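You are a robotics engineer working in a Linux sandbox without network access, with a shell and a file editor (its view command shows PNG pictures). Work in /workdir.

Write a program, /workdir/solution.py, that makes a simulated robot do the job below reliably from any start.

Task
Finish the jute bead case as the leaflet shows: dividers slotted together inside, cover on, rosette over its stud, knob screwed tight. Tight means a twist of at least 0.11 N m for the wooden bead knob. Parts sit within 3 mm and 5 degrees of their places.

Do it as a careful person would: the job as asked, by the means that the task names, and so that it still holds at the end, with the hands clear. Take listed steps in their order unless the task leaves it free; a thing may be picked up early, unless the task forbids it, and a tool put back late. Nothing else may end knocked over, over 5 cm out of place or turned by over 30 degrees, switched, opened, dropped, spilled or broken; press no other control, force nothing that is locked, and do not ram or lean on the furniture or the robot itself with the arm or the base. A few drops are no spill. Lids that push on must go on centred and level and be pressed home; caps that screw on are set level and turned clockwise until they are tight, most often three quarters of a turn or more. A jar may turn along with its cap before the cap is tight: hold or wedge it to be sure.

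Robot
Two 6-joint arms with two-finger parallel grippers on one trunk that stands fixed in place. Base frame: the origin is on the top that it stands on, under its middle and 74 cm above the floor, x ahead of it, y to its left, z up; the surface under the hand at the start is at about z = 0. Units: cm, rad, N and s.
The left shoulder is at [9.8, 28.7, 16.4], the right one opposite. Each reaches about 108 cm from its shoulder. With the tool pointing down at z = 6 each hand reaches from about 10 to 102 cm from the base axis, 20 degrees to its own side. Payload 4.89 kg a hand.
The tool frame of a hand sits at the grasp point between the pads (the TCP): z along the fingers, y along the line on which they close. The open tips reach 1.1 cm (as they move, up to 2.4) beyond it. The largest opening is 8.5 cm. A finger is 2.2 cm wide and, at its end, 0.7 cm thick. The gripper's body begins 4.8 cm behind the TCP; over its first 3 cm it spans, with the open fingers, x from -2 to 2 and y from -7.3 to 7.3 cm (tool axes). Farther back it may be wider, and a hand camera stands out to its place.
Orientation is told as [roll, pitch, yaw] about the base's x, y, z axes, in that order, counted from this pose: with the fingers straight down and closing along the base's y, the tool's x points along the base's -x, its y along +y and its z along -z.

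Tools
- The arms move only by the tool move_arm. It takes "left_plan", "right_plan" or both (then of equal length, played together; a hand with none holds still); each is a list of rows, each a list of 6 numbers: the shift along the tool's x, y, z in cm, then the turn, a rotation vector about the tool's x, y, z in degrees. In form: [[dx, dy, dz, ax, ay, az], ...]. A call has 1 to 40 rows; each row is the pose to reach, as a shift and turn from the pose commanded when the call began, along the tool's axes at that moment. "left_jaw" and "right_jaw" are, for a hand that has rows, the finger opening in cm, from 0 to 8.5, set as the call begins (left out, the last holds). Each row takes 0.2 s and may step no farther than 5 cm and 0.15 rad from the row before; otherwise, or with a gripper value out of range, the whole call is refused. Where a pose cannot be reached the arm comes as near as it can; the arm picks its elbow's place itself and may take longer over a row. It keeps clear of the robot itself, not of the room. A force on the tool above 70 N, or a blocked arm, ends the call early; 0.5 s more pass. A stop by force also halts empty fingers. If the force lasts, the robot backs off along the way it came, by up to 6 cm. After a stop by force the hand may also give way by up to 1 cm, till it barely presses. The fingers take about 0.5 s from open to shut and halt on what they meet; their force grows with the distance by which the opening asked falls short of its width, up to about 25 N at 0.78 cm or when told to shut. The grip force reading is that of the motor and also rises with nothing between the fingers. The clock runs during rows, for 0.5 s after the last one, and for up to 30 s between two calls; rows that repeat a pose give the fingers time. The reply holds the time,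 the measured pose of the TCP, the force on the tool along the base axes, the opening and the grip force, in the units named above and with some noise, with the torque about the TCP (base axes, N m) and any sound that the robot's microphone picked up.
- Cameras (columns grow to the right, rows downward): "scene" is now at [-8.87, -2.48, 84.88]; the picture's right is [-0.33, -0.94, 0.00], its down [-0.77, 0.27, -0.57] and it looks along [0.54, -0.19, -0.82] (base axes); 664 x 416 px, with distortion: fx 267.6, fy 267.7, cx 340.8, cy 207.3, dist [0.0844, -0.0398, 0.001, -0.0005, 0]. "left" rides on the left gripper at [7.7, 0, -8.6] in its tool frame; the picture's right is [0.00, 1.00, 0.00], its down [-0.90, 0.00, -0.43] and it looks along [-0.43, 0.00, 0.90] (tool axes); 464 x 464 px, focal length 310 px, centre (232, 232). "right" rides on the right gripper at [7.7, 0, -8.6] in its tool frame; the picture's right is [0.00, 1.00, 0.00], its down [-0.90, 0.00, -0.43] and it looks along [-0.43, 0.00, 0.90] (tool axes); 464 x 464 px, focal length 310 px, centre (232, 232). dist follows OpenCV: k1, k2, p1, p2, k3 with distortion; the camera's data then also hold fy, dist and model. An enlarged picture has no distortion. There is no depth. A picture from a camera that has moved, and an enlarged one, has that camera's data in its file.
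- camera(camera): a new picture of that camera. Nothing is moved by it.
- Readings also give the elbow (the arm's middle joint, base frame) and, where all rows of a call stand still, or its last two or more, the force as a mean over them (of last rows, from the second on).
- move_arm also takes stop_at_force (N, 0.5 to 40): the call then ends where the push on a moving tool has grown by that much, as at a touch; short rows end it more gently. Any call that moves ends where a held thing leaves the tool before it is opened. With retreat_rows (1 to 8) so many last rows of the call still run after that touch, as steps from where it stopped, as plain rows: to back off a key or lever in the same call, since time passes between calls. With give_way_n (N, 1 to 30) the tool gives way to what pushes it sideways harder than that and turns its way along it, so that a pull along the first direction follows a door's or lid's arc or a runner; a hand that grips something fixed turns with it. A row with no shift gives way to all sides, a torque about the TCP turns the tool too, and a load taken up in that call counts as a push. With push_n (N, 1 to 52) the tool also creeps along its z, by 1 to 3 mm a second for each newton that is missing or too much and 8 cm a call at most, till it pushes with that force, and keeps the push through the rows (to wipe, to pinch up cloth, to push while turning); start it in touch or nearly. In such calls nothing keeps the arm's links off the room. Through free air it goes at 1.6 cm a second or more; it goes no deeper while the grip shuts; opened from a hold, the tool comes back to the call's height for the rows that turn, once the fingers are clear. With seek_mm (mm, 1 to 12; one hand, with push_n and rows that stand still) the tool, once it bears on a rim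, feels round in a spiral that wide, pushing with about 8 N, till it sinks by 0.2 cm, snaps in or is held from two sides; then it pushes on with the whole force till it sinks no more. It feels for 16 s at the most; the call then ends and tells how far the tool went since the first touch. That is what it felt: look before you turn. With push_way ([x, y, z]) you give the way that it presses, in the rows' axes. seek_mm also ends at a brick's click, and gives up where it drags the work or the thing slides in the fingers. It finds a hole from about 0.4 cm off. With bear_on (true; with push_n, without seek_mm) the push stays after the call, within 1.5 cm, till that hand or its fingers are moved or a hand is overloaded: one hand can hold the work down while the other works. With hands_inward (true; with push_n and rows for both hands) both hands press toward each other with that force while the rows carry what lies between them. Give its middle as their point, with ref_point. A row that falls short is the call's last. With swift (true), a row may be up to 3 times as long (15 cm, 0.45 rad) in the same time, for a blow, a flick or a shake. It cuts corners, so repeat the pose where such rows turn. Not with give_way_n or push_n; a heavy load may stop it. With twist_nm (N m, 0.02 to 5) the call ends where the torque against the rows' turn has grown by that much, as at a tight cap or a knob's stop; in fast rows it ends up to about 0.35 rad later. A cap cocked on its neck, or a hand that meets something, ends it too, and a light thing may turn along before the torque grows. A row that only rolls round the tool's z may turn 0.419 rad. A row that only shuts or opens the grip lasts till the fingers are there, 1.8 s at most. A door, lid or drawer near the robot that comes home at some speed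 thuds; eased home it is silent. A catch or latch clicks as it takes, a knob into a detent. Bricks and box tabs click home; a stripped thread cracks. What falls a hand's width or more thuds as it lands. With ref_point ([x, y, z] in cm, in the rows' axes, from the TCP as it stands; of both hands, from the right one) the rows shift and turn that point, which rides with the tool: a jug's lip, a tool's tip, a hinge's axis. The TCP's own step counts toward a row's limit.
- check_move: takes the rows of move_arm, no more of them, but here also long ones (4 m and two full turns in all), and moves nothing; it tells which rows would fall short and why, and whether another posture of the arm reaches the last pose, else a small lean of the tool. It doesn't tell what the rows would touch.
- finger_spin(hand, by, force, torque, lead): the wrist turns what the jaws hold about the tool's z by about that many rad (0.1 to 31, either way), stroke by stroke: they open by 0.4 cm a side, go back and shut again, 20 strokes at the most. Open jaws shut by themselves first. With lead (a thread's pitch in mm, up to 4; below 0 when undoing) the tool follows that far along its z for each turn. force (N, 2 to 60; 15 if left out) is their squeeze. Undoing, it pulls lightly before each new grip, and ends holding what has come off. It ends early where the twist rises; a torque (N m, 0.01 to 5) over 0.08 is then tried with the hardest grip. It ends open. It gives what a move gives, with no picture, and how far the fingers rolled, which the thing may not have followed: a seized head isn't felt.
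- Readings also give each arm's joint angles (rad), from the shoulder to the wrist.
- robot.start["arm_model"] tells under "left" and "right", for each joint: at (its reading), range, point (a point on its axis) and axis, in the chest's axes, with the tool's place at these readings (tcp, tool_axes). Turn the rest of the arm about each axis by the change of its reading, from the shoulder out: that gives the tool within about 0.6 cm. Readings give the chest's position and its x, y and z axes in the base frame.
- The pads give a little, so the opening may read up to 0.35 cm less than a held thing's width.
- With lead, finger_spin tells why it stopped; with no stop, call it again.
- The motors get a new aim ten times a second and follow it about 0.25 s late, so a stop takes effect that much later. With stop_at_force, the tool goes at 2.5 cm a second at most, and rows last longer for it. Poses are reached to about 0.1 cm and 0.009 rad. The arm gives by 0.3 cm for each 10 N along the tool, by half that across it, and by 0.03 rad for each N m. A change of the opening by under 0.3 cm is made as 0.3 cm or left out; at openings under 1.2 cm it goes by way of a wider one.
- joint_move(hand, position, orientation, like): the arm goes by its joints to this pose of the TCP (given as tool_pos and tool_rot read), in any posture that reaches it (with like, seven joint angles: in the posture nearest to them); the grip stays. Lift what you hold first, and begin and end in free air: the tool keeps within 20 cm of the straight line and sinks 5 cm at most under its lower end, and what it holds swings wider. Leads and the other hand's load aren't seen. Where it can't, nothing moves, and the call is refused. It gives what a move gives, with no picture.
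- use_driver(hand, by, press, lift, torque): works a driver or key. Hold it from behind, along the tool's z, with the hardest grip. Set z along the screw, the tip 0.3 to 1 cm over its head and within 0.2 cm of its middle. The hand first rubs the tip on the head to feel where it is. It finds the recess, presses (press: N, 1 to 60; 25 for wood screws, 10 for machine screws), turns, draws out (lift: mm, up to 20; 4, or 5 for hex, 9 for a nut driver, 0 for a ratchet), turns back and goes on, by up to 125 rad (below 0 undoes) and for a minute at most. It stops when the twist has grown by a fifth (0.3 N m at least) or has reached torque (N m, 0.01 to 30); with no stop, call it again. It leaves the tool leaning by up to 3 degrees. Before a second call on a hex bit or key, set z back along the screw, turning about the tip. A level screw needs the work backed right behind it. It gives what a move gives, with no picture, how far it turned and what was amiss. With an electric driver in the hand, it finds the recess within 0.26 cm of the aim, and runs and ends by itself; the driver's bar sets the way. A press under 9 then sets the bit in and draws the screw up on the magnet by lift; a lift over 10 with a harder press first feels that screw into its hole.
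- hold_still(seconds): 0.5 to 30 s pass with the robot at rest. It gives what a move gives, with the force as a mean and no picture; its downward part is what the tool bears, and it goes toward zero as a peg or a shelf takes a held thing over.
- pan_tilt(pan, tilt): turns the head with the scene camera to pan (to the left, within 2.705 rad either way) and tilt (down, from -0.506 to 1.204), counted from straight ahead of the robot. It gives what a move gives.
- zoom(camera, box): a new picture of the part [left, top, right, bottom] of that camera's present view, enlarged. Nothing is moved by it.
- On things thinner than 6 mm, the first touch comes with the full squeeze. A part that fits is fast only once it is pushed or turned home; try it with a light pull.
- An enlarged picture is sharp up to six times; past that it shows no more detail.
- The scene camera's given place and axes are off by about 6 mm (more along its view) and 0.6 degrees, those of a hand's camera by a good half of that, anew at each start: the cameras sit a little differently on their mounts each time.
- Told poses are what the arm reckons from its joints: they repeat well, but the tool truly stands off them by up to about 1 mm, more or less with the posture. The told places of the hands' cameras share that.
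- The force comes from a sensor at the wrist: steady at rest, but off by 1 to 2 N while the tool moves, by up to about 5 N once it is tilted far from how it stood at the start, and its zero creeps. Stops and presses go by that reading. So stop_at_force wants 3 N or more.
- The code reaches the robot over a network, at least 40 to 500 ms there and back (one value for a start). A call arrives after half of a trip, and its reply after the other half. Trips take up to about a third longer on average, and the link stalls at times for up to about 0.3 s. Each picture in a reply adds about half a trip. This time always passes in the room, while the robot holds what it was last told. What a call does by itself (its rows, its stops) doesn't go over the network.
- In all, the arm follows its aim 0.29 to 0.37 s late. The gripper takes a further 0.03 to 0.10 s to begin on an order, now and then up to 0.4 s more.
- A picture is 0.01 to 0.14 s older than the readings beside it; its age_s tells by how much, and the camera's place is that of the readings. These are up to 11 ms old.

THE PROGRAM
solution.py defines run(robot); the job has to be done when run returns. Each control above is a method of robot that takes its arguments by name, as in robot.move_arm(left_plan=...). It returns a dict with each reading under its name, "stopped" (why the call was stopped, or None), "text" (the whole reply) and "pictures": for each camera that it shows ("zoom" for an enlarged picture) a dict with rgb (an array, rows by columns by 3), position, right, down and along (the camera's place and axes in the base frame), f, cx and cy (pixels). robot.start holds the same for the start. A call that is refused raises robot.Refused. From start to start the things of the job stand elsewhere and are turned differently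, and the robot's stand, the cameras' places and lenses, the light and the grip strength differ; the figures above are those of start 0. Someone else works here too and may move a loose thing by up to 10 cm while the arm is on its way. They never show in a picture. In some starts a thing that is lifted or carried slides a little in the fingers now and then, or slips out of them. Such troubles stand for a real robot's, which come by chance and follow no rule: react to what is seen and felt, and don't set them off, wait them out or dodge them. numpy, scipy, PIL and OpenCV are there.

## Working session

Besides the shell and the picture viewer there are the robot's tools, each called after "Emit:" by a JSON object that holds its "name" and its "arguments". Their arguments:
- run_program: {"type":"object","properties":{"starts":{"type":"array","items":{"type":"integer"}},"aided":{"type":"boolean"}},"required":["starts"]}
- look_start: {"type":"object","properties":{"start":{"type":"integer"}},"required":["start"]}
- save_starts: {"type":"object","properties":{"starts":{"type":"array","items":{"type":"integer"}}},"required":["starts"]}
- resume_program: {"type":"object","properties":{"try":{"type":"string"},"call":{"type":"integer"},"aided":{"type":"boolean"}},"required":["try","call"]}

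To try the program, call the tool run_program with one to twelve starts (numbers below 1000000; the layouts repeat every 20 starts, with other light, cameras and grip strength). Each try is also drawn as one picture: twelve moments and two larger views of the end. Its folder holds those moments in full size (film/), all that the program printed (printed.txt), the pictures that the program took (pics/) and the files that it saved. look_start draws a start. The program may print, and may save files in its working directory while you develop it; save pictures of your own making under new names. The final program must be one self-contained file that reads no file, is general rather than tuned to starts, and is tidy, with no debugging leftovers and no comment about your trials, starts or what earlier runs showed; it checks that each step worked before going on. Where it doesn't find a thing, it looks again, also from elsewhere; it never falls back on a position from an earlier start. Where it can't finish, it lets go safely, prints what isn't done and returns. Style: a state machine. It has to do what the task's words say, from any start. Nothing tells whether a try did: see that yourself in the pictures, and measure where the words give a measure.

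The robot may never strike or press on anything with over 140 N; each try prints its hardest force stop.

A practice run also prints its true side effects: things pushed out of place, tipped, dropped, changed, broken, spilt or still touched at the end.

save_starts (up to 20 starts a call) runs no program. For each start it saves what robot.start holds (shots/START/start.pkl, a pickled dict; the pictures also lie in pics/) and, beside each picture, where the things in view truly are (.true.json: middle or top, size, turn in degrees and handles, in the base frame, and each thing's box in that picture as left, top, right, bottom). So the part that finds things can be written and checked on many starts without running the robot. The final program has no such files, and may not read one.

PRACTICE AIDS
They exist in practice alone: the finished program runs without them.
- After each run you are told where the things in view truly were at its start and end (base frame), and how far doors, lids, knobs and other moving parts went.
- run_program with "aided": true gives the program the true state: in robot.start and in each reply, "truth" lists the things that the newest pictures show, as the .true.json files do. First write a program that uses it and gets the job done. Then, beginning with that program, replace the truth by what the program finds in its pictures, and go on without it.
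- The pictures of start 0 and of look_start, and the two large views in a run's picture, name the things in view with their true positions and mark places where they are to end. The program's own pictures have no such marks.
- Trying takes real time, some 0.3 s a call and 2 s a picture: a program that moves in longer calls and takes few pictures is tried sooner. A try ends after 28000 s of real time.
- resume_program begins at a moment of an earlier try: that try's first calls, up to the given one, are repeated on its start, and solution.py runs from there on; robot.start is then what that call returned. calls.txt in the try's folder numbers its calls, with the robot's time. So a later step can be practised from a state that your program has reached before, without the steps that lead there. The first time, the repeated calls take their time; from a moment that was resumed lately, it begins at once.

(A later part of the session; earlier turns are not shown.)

Emit:
{"name": "run_program", "arguments": {"starts": [1007,2128,3310,4452,5575,6619,7702,8844,9960,10033,11156,12278], "aided": false}}

```text
start 1007: the program ran to its end; ended at 826 s after 311 calls; force stops 0; side effects: none; picture: runs/069_start1007/film.png
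truly, at the start (base frame, cm): long card divider middle [32.5, 9.0, 2.8], turned 0.0 degrees; long card divider middle [32.5, 14.5, 2.8], turned 0.0 degrees; short card divider middle [32.5, 20.0, 2.8], turned 0.0 degrees; short card divider middle [32.5, 25.5, 2.8], turned 0.0 degrees; short card divider middle [32.5, 31.0, 2.8], turned 0.0 degrees; bead case cover middle [38.1, -23.9, 3.2], turned -81.0 degrees; pierced rosette middle [21.8, -36.6, 1.4], turned 131.0 degrees; wooden bead knob middle [40.2, -46.0, 1.1], turned -177.0 degrees; bead case leaflet middle [59.9, 6.0, 13.3], turned -94.0 degrees; jute bead case middle [32.5, -4.5, 3.5], turned -90.0 degrees; project board middle [32.5, -4.5, 1.4], turned -90.0 degrees
truly, at the end (base frame, cm): long card divider middle [34.2, -4.4, 3.3], turned -90.0 degrees; long card divider middle [30.8, -4.4, 3.3], turned -90.0 degrees; short card divider middle [32.5, -8.2, 3.3], turned 0.0 degrees; short card divider middle [32.5, -4.5, 3.3], turned 0.0 degrees; short card divider middle [32.5, -0.6, 3.3], turned 0.0 degrees; bead case cover middle [32.5, -4.4, 7.7], turned -89.0 degrees; pierced rosette middle [32.5, -4.5, 8.3], turned 121.0 degrees; wooden bead knob middle [32.5, -4.4, 9.8], turned -143.0 degrees; jute bead case middle [32.5, -4.5, 3.5], turned -89.0 degrees
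The long divider is seen 0.9 mm and 0.3 degrees from its place.
The long divider is seen 0.4 mm and 0.2 degrees from its place.
The short divider is seen 0.6 mm and 0.3 degrees from its place.
The short divider is seen 0.3 mm and 0.4 degrees from its place.
The short divider is seen 0.7 mm and 0.2 degrees from its place.
Setback: the cover is no longer where it was seen
The cover is seen 1.2 mm and 0.5 degrees from its place.
The rosette is seen 2.7 mm and 1.5 degrees from its place.
The knob has been tightened to 0.16 N m.
The knob is seen 1.1 mm and 0.5 degrees from its place.
The bead case is finished.

start 2128: the program ran to its end; ended at 646 s after 290 calls; force stops 0; side effects: none; picture: runs/069_start2128/film.png
truly, at the start (base frame, cm): long card divider middle [32.5, 14.0, 2.8], turned 0.0 degrees; long card divider middle [32.5, 19.5, 2.8], turned 0.0 degrees; short card divider middle [32.5, 25.0, 2.8], turned 0.0 degrees; short card divider middle [32.5, 30.5, 2.8], turned 0.0 degrees; short card divider middle [32.5, 36.0, 2.8], turned 0.0 degrees; bead case cover middle [36.5, -20.4, 3.2], turned -63.0 degrees; pierced rosette middle [20.7, -38.2, 1.1], turned 170.0 degrees; wooden bead knob middle [19.2, -19.7, 1.1], turned 82.0 degrees; bead case leaflet middle [59.8, -4.4, 13.3], turned -90.0 degrees; jute bead case middle [32.5, 0.5, 3.5], turned -90.0 degrees; project board middle [32.5, 0.5, 1.4], turned -90.0 degrees
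truly, at the end (base frame, cm): long card divider middle [34.2, 0.6, 3.3], turned -90.0 degrees; long card divider middle [30.8, 0.6, 3.3], turned -90.0 degrees; short card divider middle [32.6, -3.2, 3.3], turned 0.0 degrees; short card divider middle [32.5, 0.5, 3.3], turned 0.0 degrees; short card divider middle [32.5, 4.4, 3.3], turned 0.0 degrees; bead case cover middle [32.5, 0.6, 7.7], turned -89.0 degrees; pierced rosette middle [32.4, 0.5, 8.3], turned 116.0 degrees; wooden bead knob middle [32.5, 0.6, 9.8], turned 104.0 degrees
The long divider is seen 0.5 mm and 0.3 degrees from its place.
The long divider is seen 0.4 mm and 0.2 degrees from its place.
The short divider is seen 1.0 mm and 0.2 degrees from its place.
The short divider is seen 0.8 mm and 0.7 degrees from its place.
The short divider is seen 0.7 mm and 0.3 degrees from its place.
The cover is seen 0.8 mm and 0.3 degrees from its place.
The rosette is seen 0.4 mm and 1.8 degrees from its place.
The knob has been tightened to 0.16 N m.
The knob is seen 1.1 mm and 0.6 degrees from its place.
The bead case is finished.

start 3310: the program ran to its end; ended at 694 s after 289 calls; force stops 0; side effects: none; picture: runs/069_start3310/film.png
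truly, at the start (base frame, cm): long card divider middle [32.5, 4.0, 2.8], turned 0.0 degrees; long card divider middle [32.5, 9.5, 2.8], turned 0.0 degrees; short card divider middle [32.5, 15.0, 2.8], turned 0.0 degrees; short card divider middle [32.5, 20.5, 2.8], turned 0.0 degrees; short card divider middle [32.5, 26.0, 2.8], turned 0.0 degrees; bead case cover middle [32.5, -31.0, 3.2], turned -90.0 degrees; wooden bead knob middle [38.5, -43.3, 1.9], turned -77.0 degrees; bead case leaflet middle [58.6, -15.1, 13.3], turned -95.0 degrees; jute bead case middle [32.5, -9.5, 3.5], turned -90.0 degrees; project board middle [32.5, -9.5, 1.4], turned -90.0 degrees
truly, at the end (base frame, cm): long card divider middle [34.2, -9.5, 3.3], turned -90.0 degrees; long card divider middle [30.8, -9.5, 3.3], turned -90.0 degrees; short card divider middle [32.5, -13.3, 3.3], turned 0.0 degrees; short card divider middle [32.5, -9.5, 3.3], turned 0.0 degrees; short card divider middle [32.5, -5.6, 3.3], turned 0.0 degrees; bead case cover middle [32.5, -9.4, 7.7], turned -89.0 degrees; pierced rosette middle [32.5, -9.5, 8.3], turned -176.0 degrees; wooden bead knob middle [32.5, -9.4, 9.8], turned -68.0 degrees; bead case leaflet middle [58.6, -15.1, 13.3], turned -95.0 degrees; jute bead case middle [32.5, -9.5, 3.5], turned -90.0 degrees; project board middle [32.5, -9.5, 1.4], turned -90.0 degrees
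The long divider is seen 0.6 mm and 0.2 degrees from its place.
The long divider is seen 0.5 mm and 0.9 degrees from its place.
The short divider is seen 0.6 mm and 0.5 degrees from its place.
The short divider is seen 0.7 mm and 0.6 degrees from its place.
The short divider is seen 0.3 mm and 0.4 degrees from its place.
The cover is seen 0.4 mm and 0.1 degrees from its place.
The rosette is seen 2.0 mm and 0.7 degrees from its place.
The knob has been tightened to 0.16 N m.
The knob is seen 0.8 mm and 0.2 degrees from its place.
The bead case is finished.

start 4452: the program ran to its end; ended at 662 s after 284 calls; force stops 0; side effects: none; picture: runs/069_start4452/film.png
truly, at the start (base frame, cm): long card divider middle [32.5, 14.0, 2.8], turned 0.0 degrees; long card divider middle [32.5, 19.5, 2.8], turned 0.0 degrees; short card divider middle [32.5, 25.0, 2.8], turned 0.0 degrees; short card divider middle [32.5, 30.5, 2.8], turned 0.0 degrees; short card divider middle [32.5, 36.0, 2.8], turned 0.0 degrees; bead case cover middle [32.5, -21.0, 3.2], turned -90.0 degrees; pierced rosette middle [21.9, -35.3, 1.4], turned -76.0 degrees; wooden bead knob middle [44.6, -26.2, 1.4], turned 128.0 degrees; bead case leaflet middle [60.2, 6.1, 13.3], turned -83.0 degrees; jute bead case middle [32.5, 0.5, 3.5], turned -90.0 degrees; project board middle [32.5, 0.5, 1.4], turned -90.0 degrees
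truly, at the end (base frame, cm): long card divider middle [34.2, 0.6, 3.3], turned -90.0 degrees; long card divider middle [30.8, 0.6, 3.3], turned -90.0 degrees; short card divider middle [32.5, -3.2, 3.3], turned 1.0 degrees; short card divider middle [32.5, 0.6, 3.3], turned 1.0 degrees; short card divider middle [32.5, 4.4, 3.3], turned 0.0 degrees; bead case cover middle [32.5, 0.6, 7.7], turned -89.0 degrees; pierced rosette middle [32.6, 0.6, 8.3], turned -87.0 degrees; wooden bead knob middle [32.5, 0.6, 9.8], turned 84.0 degrees
The long divider is seen 0.7 mm and 1.0 degrees from its place.
The long divider is seen 0.8 mm and 0.9 degrees from its place.
The short divider is seen 0.7 mm and 0.8 degrees from its place.
The short divider is seen 0.3 mm and 0.8 degrees from its place.
The short divider is seen 0.6 mm and 0.6 degrees from its place.
The cover is seen 0.8 mm and 0.3 degrees from its place.
The rosette is seen 2.3 mm and 1.7 degrees from its place.
The knob has been tightened to 0.16 N m.
The knob is seen 0.2 mm and 0.5 degrees from its place.
The bead case is finished.

start 5575: the program ran to its end; ended at 791 s after 350 calls; force stops 0; side effects: none; picture: runs/069_start5575/film.png
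truly, at the start (base frame, cm): long card divider middle [27.5, 19.0, 2.8], turned 0.0 degrees; long card divider middle [27.5, 24.5, 2.8], turned 0.0 degrees; short card divider middle [27.5, 30.0, 2.8], turned 0.0 degrees; short card divider middle [27.5, 35.5, 2.8], turned 0.0 degrees; short card divider middle [27.5, 41.0, 2.8], turned 0.0 degrees; bead case cover middle [30.6, -16.2, 3.2], turned -111.0 degrees; pierced rosette middle [24.0, -35.9, 0.5], turned 114.0 degrees; wooden bead knob middle [18.4, -6.8, 1.9], turned -105.0 degrees; bead case leaflet middle [53.2, 15.6, 13.3], turned -83.0 degrees; jute bead case middle [27.5, 5.5, 3.5], turned -90.0 degrees; project board middle [27.5, 5.5, 1.4], turned -90.0 degrees
truly, at the end (base frame, cm): long card divider middle [29.2, 5.4, 3.3], turned -89.0 degrees; long card divider middle [25.7, 5.4, 3.3], turned -89.0 degrees; short card divider middle [27.5, 1.6, 3.3], turned 1.0 degrees; short card divider middle [27.4, 5.4, 3.3], turned 1.0 degrees; short card divider middle [27.4, 9.2, 3.3], turned 1.0 degrees; bead case cover middle [27.4, 5.3, 7.7], turned -89.0 degrees; pierced rosette middle [27.4, 5.3, 8.3], turned 31.0 degrees; wooden bead knob middle [27.4, 5.3, 9.8], turned 175.0 degrees; bead case leaflet middle [53.2, 15.6, 13.3], turned -83.0 degrees; jute bead case middle [27.4, 5.3, 3.5], turned -89.0 degrees; project board middle [27.5, 5.4, 1.4], turned -90.0 degrees
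The long divider is seen 0.7 mm and 0.9 degrees from its place.
Setback: the long divider slipped out of the left hand
Setback: the long divider slipped out of the left hand
The long divider is seen 1.1 mm and 1.3 degrees from its place.
The short divider is seen 0.8 mm and 1.1 degrees from its place.
The short divider is seen 0.2 mm and 0.9 degrees from its place.
Setback: the short divider slipped out of the left hand
The short divider is seen 0.8 mm and 1.2 degrees from its place.
The cover is seen 0.7 mm and 0.3 degrees from its place.
The rosette is seen 2.4 mm and 1.0 degrees from its place.
The knob has been tightened to 0.16 N m.
The knob is seen 1.7 mm and 1.2 degrees from its place.
The bead case is finished.

start 6619: the program ran to its end; ended at 713 s after 297 calls; force stops 0; side effects: none; picture: runs/069_start6619/film.png
truly, at the start (base frame, cm): long card divider middle [32.5, 14.0, 2.8], turned 0.0 degrees; long card divider middle [32.5, 19.5, 2.8], turned 0.0 degrees; short card divider middle [32.5, 25.0, 2.8], turned 0.0 degrees; short card divider middle [32.5, 30.5, 2.8], turned 0.0 degrees; short card divider middle [32.5, 36.0, 2.8], turned 0.0 degrees; bead case cover middle [36.0, -20.2, 3.2], turned -105.0 degrees; pierced rosette middle [9.8, -27.1, 0.5], turned 133.0 degrees; wooden bead knob middle [44.6, -32.6, 1.4], turned 165.0 degrees; bead case leaflet middle [56.4, 1.3, 13.3], turned -86.0 degrees; jute bead case middle [32.5, 0.5, 3.5], turned -90.0 degrees; project board middle [32.5, 0.5, 1.4], turned -90.0 degrees
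truly, at the end (base frame, cm): long card divider middle [34.2, 0.5, 3.3], turned -90.0 degrees; long card divider middle [30.8, 0.4, 3.3], turned -90.0 degrees; short card divider middle [32.5, -3.3, 3.3], turned 1.0 degrees; short card divider middle [32.5, 0.4, 3.3], turned 2.0 degrees; short card divider middle [32.5, 4.2, 3.3], turned 1.0 degrees; bead case cover middle [32.5, 0.5, 7.7], turned -89.0 degrees; pierced rosette middle [32.5, 0.5, 8.3], turned 51.0 degrees; wooden bead knob middle [32.5, 0.5, 9.8], turned 95.0 degrees
The long divider is seen 0.7 mm and 0.9 degrees from its place.
Setback: the long divider is not seen in the hand
The long divider is seen 0.9 mm and 1.3 degrees from its place.
The short divider is seen 0.7 mm and 0.9 degrees from its place.
The short divider is seen 0.3 mm and 0.8 degrees from its place.
The short divider is seen 0.7 mm and 1.1 degrees from its place.
The cover is seen 0.6 mm and 0.3 degrees from its place.
The rosette is seen 0.5 mm and 1.3 degrees from its place.
The knob has been tightened to 0.16 N m.
The knob is seen 0.8 mm and 0.5 degrees from its place.
The bead case is finished.

start 7702: the program ran to its end; ended at 650 s after 291 calls; force stops 0; side effects: none; picture: runs/069_start7702/film.png
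truly, at the start (base frame, cm): long card divider middle [32.5, 9.0, 2.8], turned 0.0 degrees; long card divider middle [32.5, 14.5, 2.8], turned 0.0 degrees; short card divider middle [32.5, 20.0, 2.8], turned 0.0 degrees; short card divider middle [32.5, 25.5, 2.8], turned 0.0 degrees; short card divider middle [32.5, 31.0, 2.8], turned 0.0 degrees; bead case cover middle [32.5, -26.0, 3.2], turned -90.0 degrees; pierced rosette middle [21.3, -38.6, 1.3], turned -51.0 degrees; wooden bead knob middle [19.1, -29.5, 1.1], turned 86.0 degrees; bead case leaflet middle [59.3, -6.5, 13.3], turned -100.0 degrees; jute bead case middle [32.5, -4.5, 3.5], turned -90.0 degrees; project board middle [32.5, -4.5, 1.4], turned -90.0 degrees
truly, at the end (base frame, cm): long card divider middle [34.2, -4.5, 3.3], turned -90.0 degrees; long card divider middle [30.8, -4.5, 3.3], turned -90.0 degrees; short card divider middle [32.5, -8.3, 3.3], turned 0.0 degrees; short card divider middle [32.5, -4.5, 3.3], turned 0.0 degrees; short card divider middle [32.5, -0.7, 3.3], turned 1.0 degrees; bead case cover middle [32.5, -4.5, 7.7], turned -89.0 degrees; pierced rosette middle [32.5, -4.5, 8.3], turned -123.0 degrees; wooden bead knob middle [32.5, -4.5, 9.8], turned 77.0 degrees; jute bead case middle [32.5, -4.5, 3.5], turned -90.0 degrees; bead case leaflet middle [59.3, -6.5, 13.3], turned -100.0 degrees
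The long divider is seen 0.7 mm and 0.7 degrees from its place.
The long divider is seen 0.4 mm and 0.9 degrees from its place.
The short divider is seen 0.3 mm and 0.3 degrees from its place.
The short divider is seen 0.7 mm and 0.5 degrees from its place.
The short divider is seen 0.7 mm and 0.3 degrees from its place.
The cover is seen 0.5 mm and 0.2 degrees from its place.
The rosette is seen 0.6 mm and 1.5 degrees from its place.
The knob has been tightened to 0.16 N m.
The knob is seen 0.7 mm and 0.4 degrees from its place.
The bead case is finished.

start 8844: the program ran to its end; ended at 751 s after 298 calls; force stops 0; side effects: none; picture: runs/069_start8844/film.png
truly, at the start (base frame, cm): long card divider middle [27.5, 19.0, 2.8], turned 0.0 degrees; long card divider middle [27.5, 24.5, 2.8], turned 0.0 degrees; short card divider middle [27.5, 30.0, 2.8], turned 0.0 degrees; short card divider middle [27.5, 35.5, 2.8], turned 0.0 degrees; short card divider middle [27.5, 41.0, 2.8], turned 0.0 degrees; bead case cover middle [31.4, -15.3, 3.2], turned 2.0 degrees; pierced rosette middle [17.1, -29.6, 1.4], turned -71.0 degrees; wooden bead knob middle [35.8, -29.2, 1.9], turned 99.0 degrees; bead case leaflet middle [51.4, 6.7, 13.3], turned -90.0 degrees; jute bead case middle [27.5, 5.5, 3.5], turned -90.0 degrees; project board middle [27.5, 5.5, 1.4], turned -90.0 degrees
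truly, at the end (base frame, cm): long card divider middle [29.2, 5.5, 3.3], turned -90.0 degrees; long card divider middle [25.8, 5.5, 3.3], turned -89.0 degrees; short card divider middle [27.5, 1.7, 3.3], turned 0.0 degrees; short card divider middle [27.5, 5.5, 3.3], turned 0.0 degrees; short card divider middle [27.4, 9.3, 3.3], turned 1.0 degrees; bead case cover middle [27.5, 5.5, 7.7], turned 91.0 degrees; pierced rosette middle [27.6, 5.5, 8.3], turned -117.0 degrees; wooden bead knob middle [27.5, 5.5, 9.8], turned 123.0 degrees; light switch rocker middle [68.5, -47.0, 45.3], turned to 7.0 degrees (shut -7.0, open 7.0); bead case leaflet middle [51.4, 6.7, 13.3], turned -90.0 degrees; jute bead case middle [27.5, 5.5, 3.5], turned -89.0 degrees; project board middle [27.5, 5.5, 1.4], turned -90.0 degrees
truly, parts that move: light switch rocker turns from -7 (shut) to 7 (open) degrees: 7 at the start, 7 to 7 on the way, 7 at the end
The long divider is seen 0.4 mm and 0.4 degrees from its place.
The long divider is seen 0.8 mm and 0.4 degrees from its place.
The short divider is seen 1.2 mm and 0.5 degrees from its place.
The short divider is seen 0.7 mm and 0.6 degrees from its place.
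The short divider is seen 0.6 mm and 0.5 degrees from its place.
The cover is seen 1.0 mm and 0.9 degrees from its place.
The rosette is seen 2.5 mm and 1.8 degrees from its place.
The knob has been tightened to 0.16 N m.
The knob is seen 0.4 mm and 0.2 degrees from its place.
The bead case is finished.

start 9960: the program ran to its end; ended at 766 s after 285 calls; force stops 0; side effects: none; picture: runs/069_start9960/film.png
truly, at the start (base frame, cm): long card divider middle [32.5, 14.0, 2.8], turned 0.0 degrees; long card divider middle [32.5, 19.5, 2.8], turned 0.0 degrees; short card divider middle [32.5, 25.0, 2.8], turned 0.0 degrees; short card divider middle [32.5, 30.5, 2.8], turned 0.0 degrees; short card divider middle [32.5, 36.0, 2.8], turned 0.0 degrees; bead case cover middle [37.9, -20.2, 3.2], turned -102.0 degrees; pierced rosette middle [22.3, -39.0, 1.2], turned 59.0 degrees; wooden bead knob middle [44.6, -36.6, 1.4], turned -9.0 degrees; bead case leaflet middle [59.7, 2.4, 13.3], turned -90.0 degrees; jute bead case middle [32.5, 0.5, 3.5], turned -90.0 degrees; project board middle [32.5, 0.5, 1.4], turned -90.0 degrees
truly, at the end (base frame, cm): long card divider middle [34.2, 0.5, 3.3], turned -90.0 degrees; long card divider middle [30.8, 0.5, 3.3], turned -90.0 degrees; short card divider middle [32.5, -3.3, 3.3], turned 0.0 degrees; short card divider middle [32.5, 0.5, 3.3], turned 0.0 degrees; short card divider middle [32.5, 4.3, 3.3], turned 0.0 degrees; bead case cover middle [32.5, 0.4, 7.7], turned -89.0 degrees; pierced rosette middle [32.4, 0.4, 8.3], turned -3.0 degrees; wooden bead knob middle [32.5, 0.4, 9.8], turned -48.0 degrees; light switch rocker middle [73.5, -52.0, 45.3], turned to 7.0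 degrees (shut -7.0, open 7.0)
truly, parts that move: light switch rocker turns from -7 (shut) to 7 (open) degrees: 7 at the start, 7 to 7 on the way, 7 at the end
The long divider is seen 0.5 mm and 0.2 degrees from its place.
The long divider is seen 0.5 mm and 0.1 degrees from its place.
The short divider is seen 0.7 mm and 0.6 degrees from its place.
The short divider is seen 0.3 mm and 0.3 degrees from its place.
The short divider is seen 0.7 mm and 0.6 degrees from its place.
The cover is seen 0.6 mm and 0.2 degrees from its place.
The rosette is seen 1.1 mm and 1.7 degrees from its place.
The knob has been tightened to 0.16 N m.
The knob is seen 0.2 mm and 0.3 degrees from its place.
The bead case is finished.

start 10033: the program ran to its end; ended at 675 s after 281 calls; force stops 0; side effects: none; picture: runs/069_start10033/film.png
truly, at the start (base frame, cm): long card divider middle [32.5, 9.0, 2.8], turned 0.0 degrees; long card divider middle [32.5, 14.5, 2.8], turned 0.0 degrees; short card divider middle [32.5, 20.0, 2.8], turned 0.0 degrees; short card divider middle [32.5, 25.5, 2.8], turned 0.0 degrees; short card divider middle [32.5, 31.0, 2.8], turned 0.0 degrees; bead case cover middle [32.5, -26.0, 3.2], turned -90.0 degrees; pierced rosette middle [22.9, -39.5, 1.4], turned -134.0 degrees; wooden bead knob middle [21.9, -29.4, 1.9], turned 147.0 degrees; bead case leaflet middle [58.3, 8.7, 13.3], turned -83.0 degrees; jute bead case middle [32.5, -4.5, 3.5], turned -90.0 degrees; project board middle [32.5, -4.5, 1.4], turned -90.0 degrees; light switch rocker middle [73.5, -57.0, 45.3], turned to 7.0 degrees (shut -7.0, open 7.0)
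truly, at the end (base frame, cm): long card divider middle [34.2, -4.4, 3.3], turned -89.0 degrees; long card divider middle [30.8, -4.4, 3.3], turned -89.0 degrees; short card divider middle [32.5, -8.2, 3.3], turned 1.0 degrees; short card divider middle [32.5, -4.4, 3.3], turned 0.0 degrees; short card divider middle [32.5, -0.6, 3.3], turned 1.0 degrees; bead case cover middle [32.5, -4.4, 7.7], turned -89.0 degrees; pierced rosette middle [32.6, -4.4, 8.3], turned -149.0 degrees; wooden bead knob middle [32.5, -4.4, 9.8], turned 126.0 degrees; bead case leaflet middle [58.3, 8.7, 13.3], turned -83.0 degrees; jute bead case middle [32.5, -4.4, 3.5], turned -89.0 degrees; light switch rocker middle [73.5, -57.0, 45.3], turned to 7.0 degrees (shut -7.0, open 7.0)
truly, parts that move: light switch rocker turns from -7 (shut) to 7 (open) degrees: 7 at the start, 7 to 7 on the way, 7 at the end
The long divider is seen 0.3 mm and 1.0 degrees from its place.
The long divider is seen 0.3 mm and 0.8 degrees from its place.
The short divider is seen 0.5 mm and 0.7 degrees from its place.
The short divider is seen 0.8 mm and 0.5 degrees from its place.
The short divider is seen 0.3 mm and 0.2 degrees from its place.
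The cover is seen 1.0 mm and 0.4 degrees from its place.
The rosette is seen 0.5 mm and 1.1 degrees from its place.
The knob has been tightened to 0.16 N m.
The knob is seen 0.5 mm and 0.5 degrees from its place.
The bead case is finished.

start 11156: the program ran to its end; ended at 692 s after 286 calls; force stops 0; side effects: none; picture: runs/069_start11156/film.png
truly, at the start (base frame, cm): long card divider middle [32.5, 4.0, 2.8], turned 0.0 degrees; long card divider middle [32.5, 9.5, 2.8], turned 0.0 degrees; short card divider middle [32.5, 15.0, 2.8], turned 0.0 degrees; short card divider middle [32.5, 20.5, 2.8], turned 0.0 degrees; short card divider middle [32.5, 26.0, 2.8], turned 0.0 degrees; bead case cover middle [34.1, -25.7, 3.2], turned -178.0 degrees; pierced rosette middle [24.8, -44.8, 1.4], turned 87.0 degrees; wooden bead knob middle [38.1, -42.1, 1.9], turned 92.0 degrees; bead case leaflet middle [58.8, -15.7, 13.3], turned -90.0 degrees; jute bead case middle [32.5, -9.5, 3.5], turned -90.0 degrees; project board middle [32.5, -9.5, 1.4], turned -90.0 degrees
truly, at the end (base frame, cm): long card divider middle [34.2, -9.4, 3.3], turned -90.0 degrees; long card divider middle [30.8, -9.5, 3.3], turned -90.0 degrees; short card divider middle [32.5, -13.3, 3.3], turned 0.0 degrees; short card divider middle [32.5, -9.5, 3.3], turned 0.0 degrees; short card divider middle [32.5, -5.6, 3.3], turned 1.0 degrees; bead case cover middle [32.5, -9.4, 7.7], turned -89.0 degrees; pierced rosette middle [32.5, -9.5, 8.3], turned 102.0 degrees; wooden bead knob middle [32.5, -9.4, 9.8], turned 97.0 degrees; bead case leaflet middle [58.8, -15.7, 13.3], turned -90.0 degrees; jute bead case middle [32.5, -9.5, 3.5], turned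 -89.0 degrees; project board middle [32.5, -9.5, 1.4], turned -90.0 degrees
The long divider is seen 0.5 mm and 0.3 degrees from its place.
The long divider is seen 0.5 mm and 0.1 degrees from its place.
The short divider is seen 0.7 mm and 0.5 degrees from its place.
The short divider is seen 0.9 mm and 0.6 degrees from its place.
The short divider is seen 0.3 mm and 0.4 degrees from its place.
The cover is seen 0.8 mm and 0.6 degrees from its place.
The rosette is seen 2.2 mm and 0.7 degrees from its place.
Setback: the knob is not seen in its place
The knob has been tightened to 0.16 N m.
The knob is seen 0.5 mm and 0.3 degrees from its place.
The bead case is finished.

start 12278: the program ran to its end; ended at 748 s after 289 calls; force stops 0; side effects: none; picture: runs/069_start12278/film.png
truly, at the start (base frame, cm): long card divider middle [32.5, 14.0, 2.8], turned 0.0 degrees; long card divider middle [32.5, 19.5, 2.8], turned 0.0 degrees; short card divider middle [32.5, 25.0, 2.8], turned 0.0 degrees; short card divider middle [32.5, 30.5, 2.8], turned 0.0 degrees; short card divider middle [32.5, 36.0, 2.8], turned 0.0 degrees; bead case cover middle [33.8, -18.4, 3.2], turned -151.0 degrees; pierced rosette middle [23.0, -35.0, 1.4], turned -175.0 degrees; wooden bead knob middle [39.1, -34.1, 1.9], turned 46.0 degrees; bead case leaflet middle [59.3, 4.0, 13.3], turned -86.0 degrees; jute bead case middle [32.5, 0.5, 3.5], turned -90.0 degrees; project board middle [32.5, 0.5, 1.4], turned -90.0 degrees
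truly, at the end (base frame, cm): long card divider middle [34.2, 0.5, 3.3], turned -90.0 degrees; long card divider middle [30.8, 0.5, 3.3], turned -90.0 degrees; short card divider middle [32.5, -3.3, 3.3], turned 1.0 degrees; short card divider middle [32.5, 0.5, 3.3], turned 0.0 degrees; short card divider middle [32.5, 4.3, 3.3], turned 0.0 degrees; bead case cover middle [32.5, 0.4, 7.7], turned -89.0 degrees; pierced rosette middle [32.4, 0.4, 8.3], turned -166.0 degrees; wooden bead knob middle [32.5, 0.4, 9.8], turned 45.0 degrees
The long divider is seen 1.2 mm and 0.5 degrees from its place.
The long divider is seen 0.9 mm and 0.4 degrees from its place.
The short divider is seen 0.6 mm and 0.7 degrees from its place.
The short divider is seen 1.1 mm and 0.3 degrees from its place.
The short divider is seen 0.7 mm and 0.6 degrees from its place.
The cover is seen 0.9 mm and 0.5 degrees from its place.
The rosette is seen 2.0 mm and 1.9 degrees from its place.
The knob has been tightened to 0.16 N m.
The knob is seen 1.6 mm and 2.2 degrees from its place.
The bead case is finished.
```

View /workdir/runs/069_start5575/film.png

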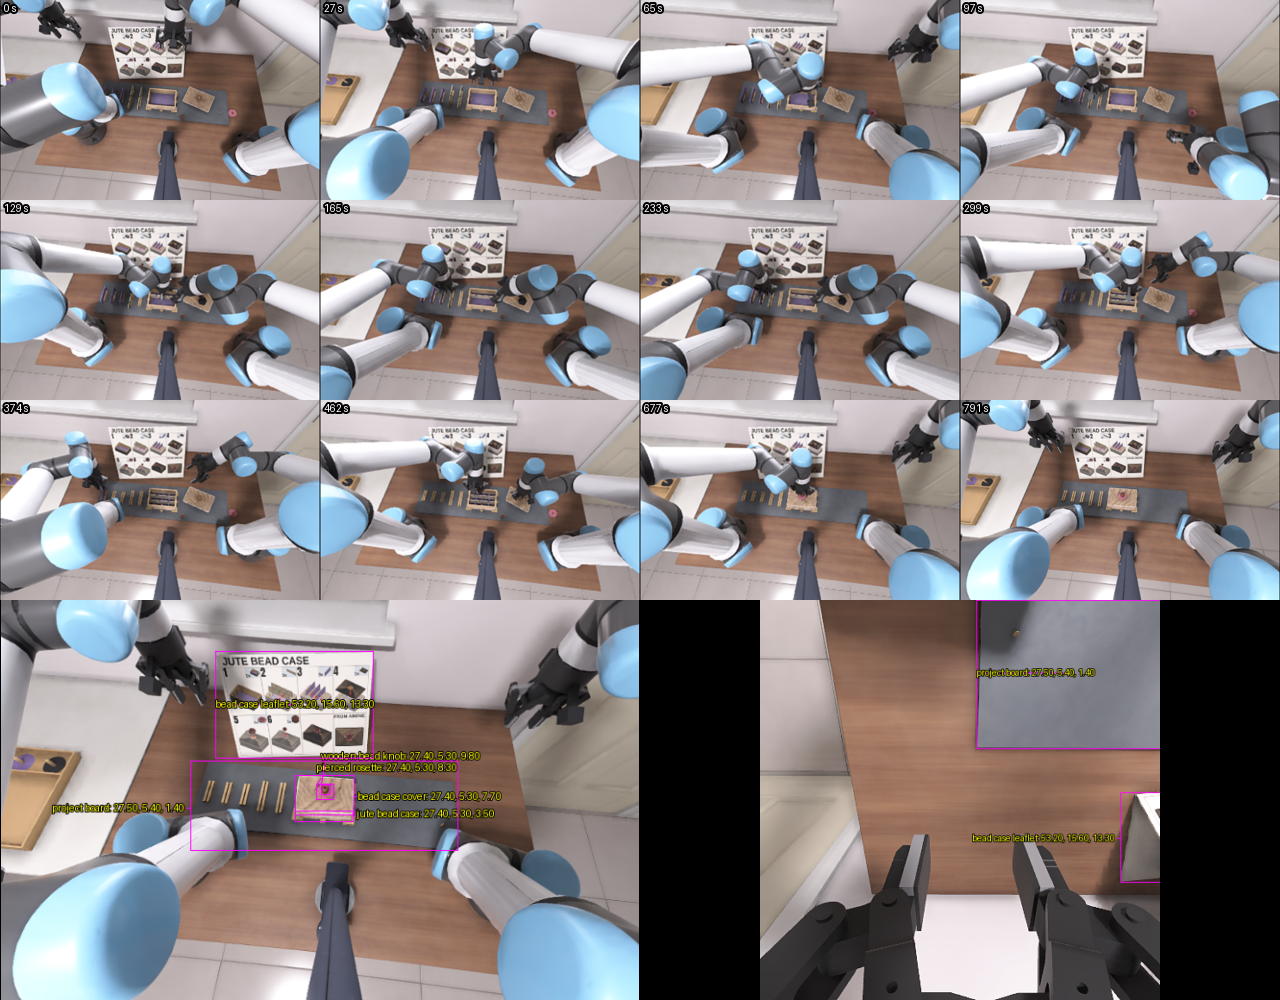

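```bash
cd /workdir && md5sum solution.py runs/069_start12278/solution.py && tail -3 solution.py && grep -c "slipped" runs/066_*/printed.txt runs/067_*/printed.txt runs/069_*/printed.txt | grep -v ":0"; ls runs | sed 's/_.*//' | uniq -c | head -8; for d in runs/00[1-3]_*; do echo $d; ls $d | head -8 | tr '\n' ' '; wc -l $d/calls.txt; done
```

```text
630f9392aedf580f31bdcbced0ff6826  solution.py
630f9392aedf580f31bdcbced0ff6826  runs/069_start12278/solution.py

def run(robot):
    Job(robot).run()
runs/066_start107/printed.txt:1
runs/066_start108/printed.txt:1
runs/066_start110/printed.txt:1
runs/066_start112/printed.txt:1
runs/066_start115/printed.txt:1
runs/067_start119/printed.txt:2
runs/067_start139/printed.txt:3
runs/067_start142/printed.txt:1
runs/069_start5575/printed.txt:3
      1 002
      1 003
      1 004
      1 005
      1 006
      1 007
      8 008
      1 009
runs/002_start1
pics runs/003_start1
calls.txt film.png printed.txt solution.py 31 runs/003_start1/calls.txtwc: runs/002_start1/calls.txt: No such file or directory
```

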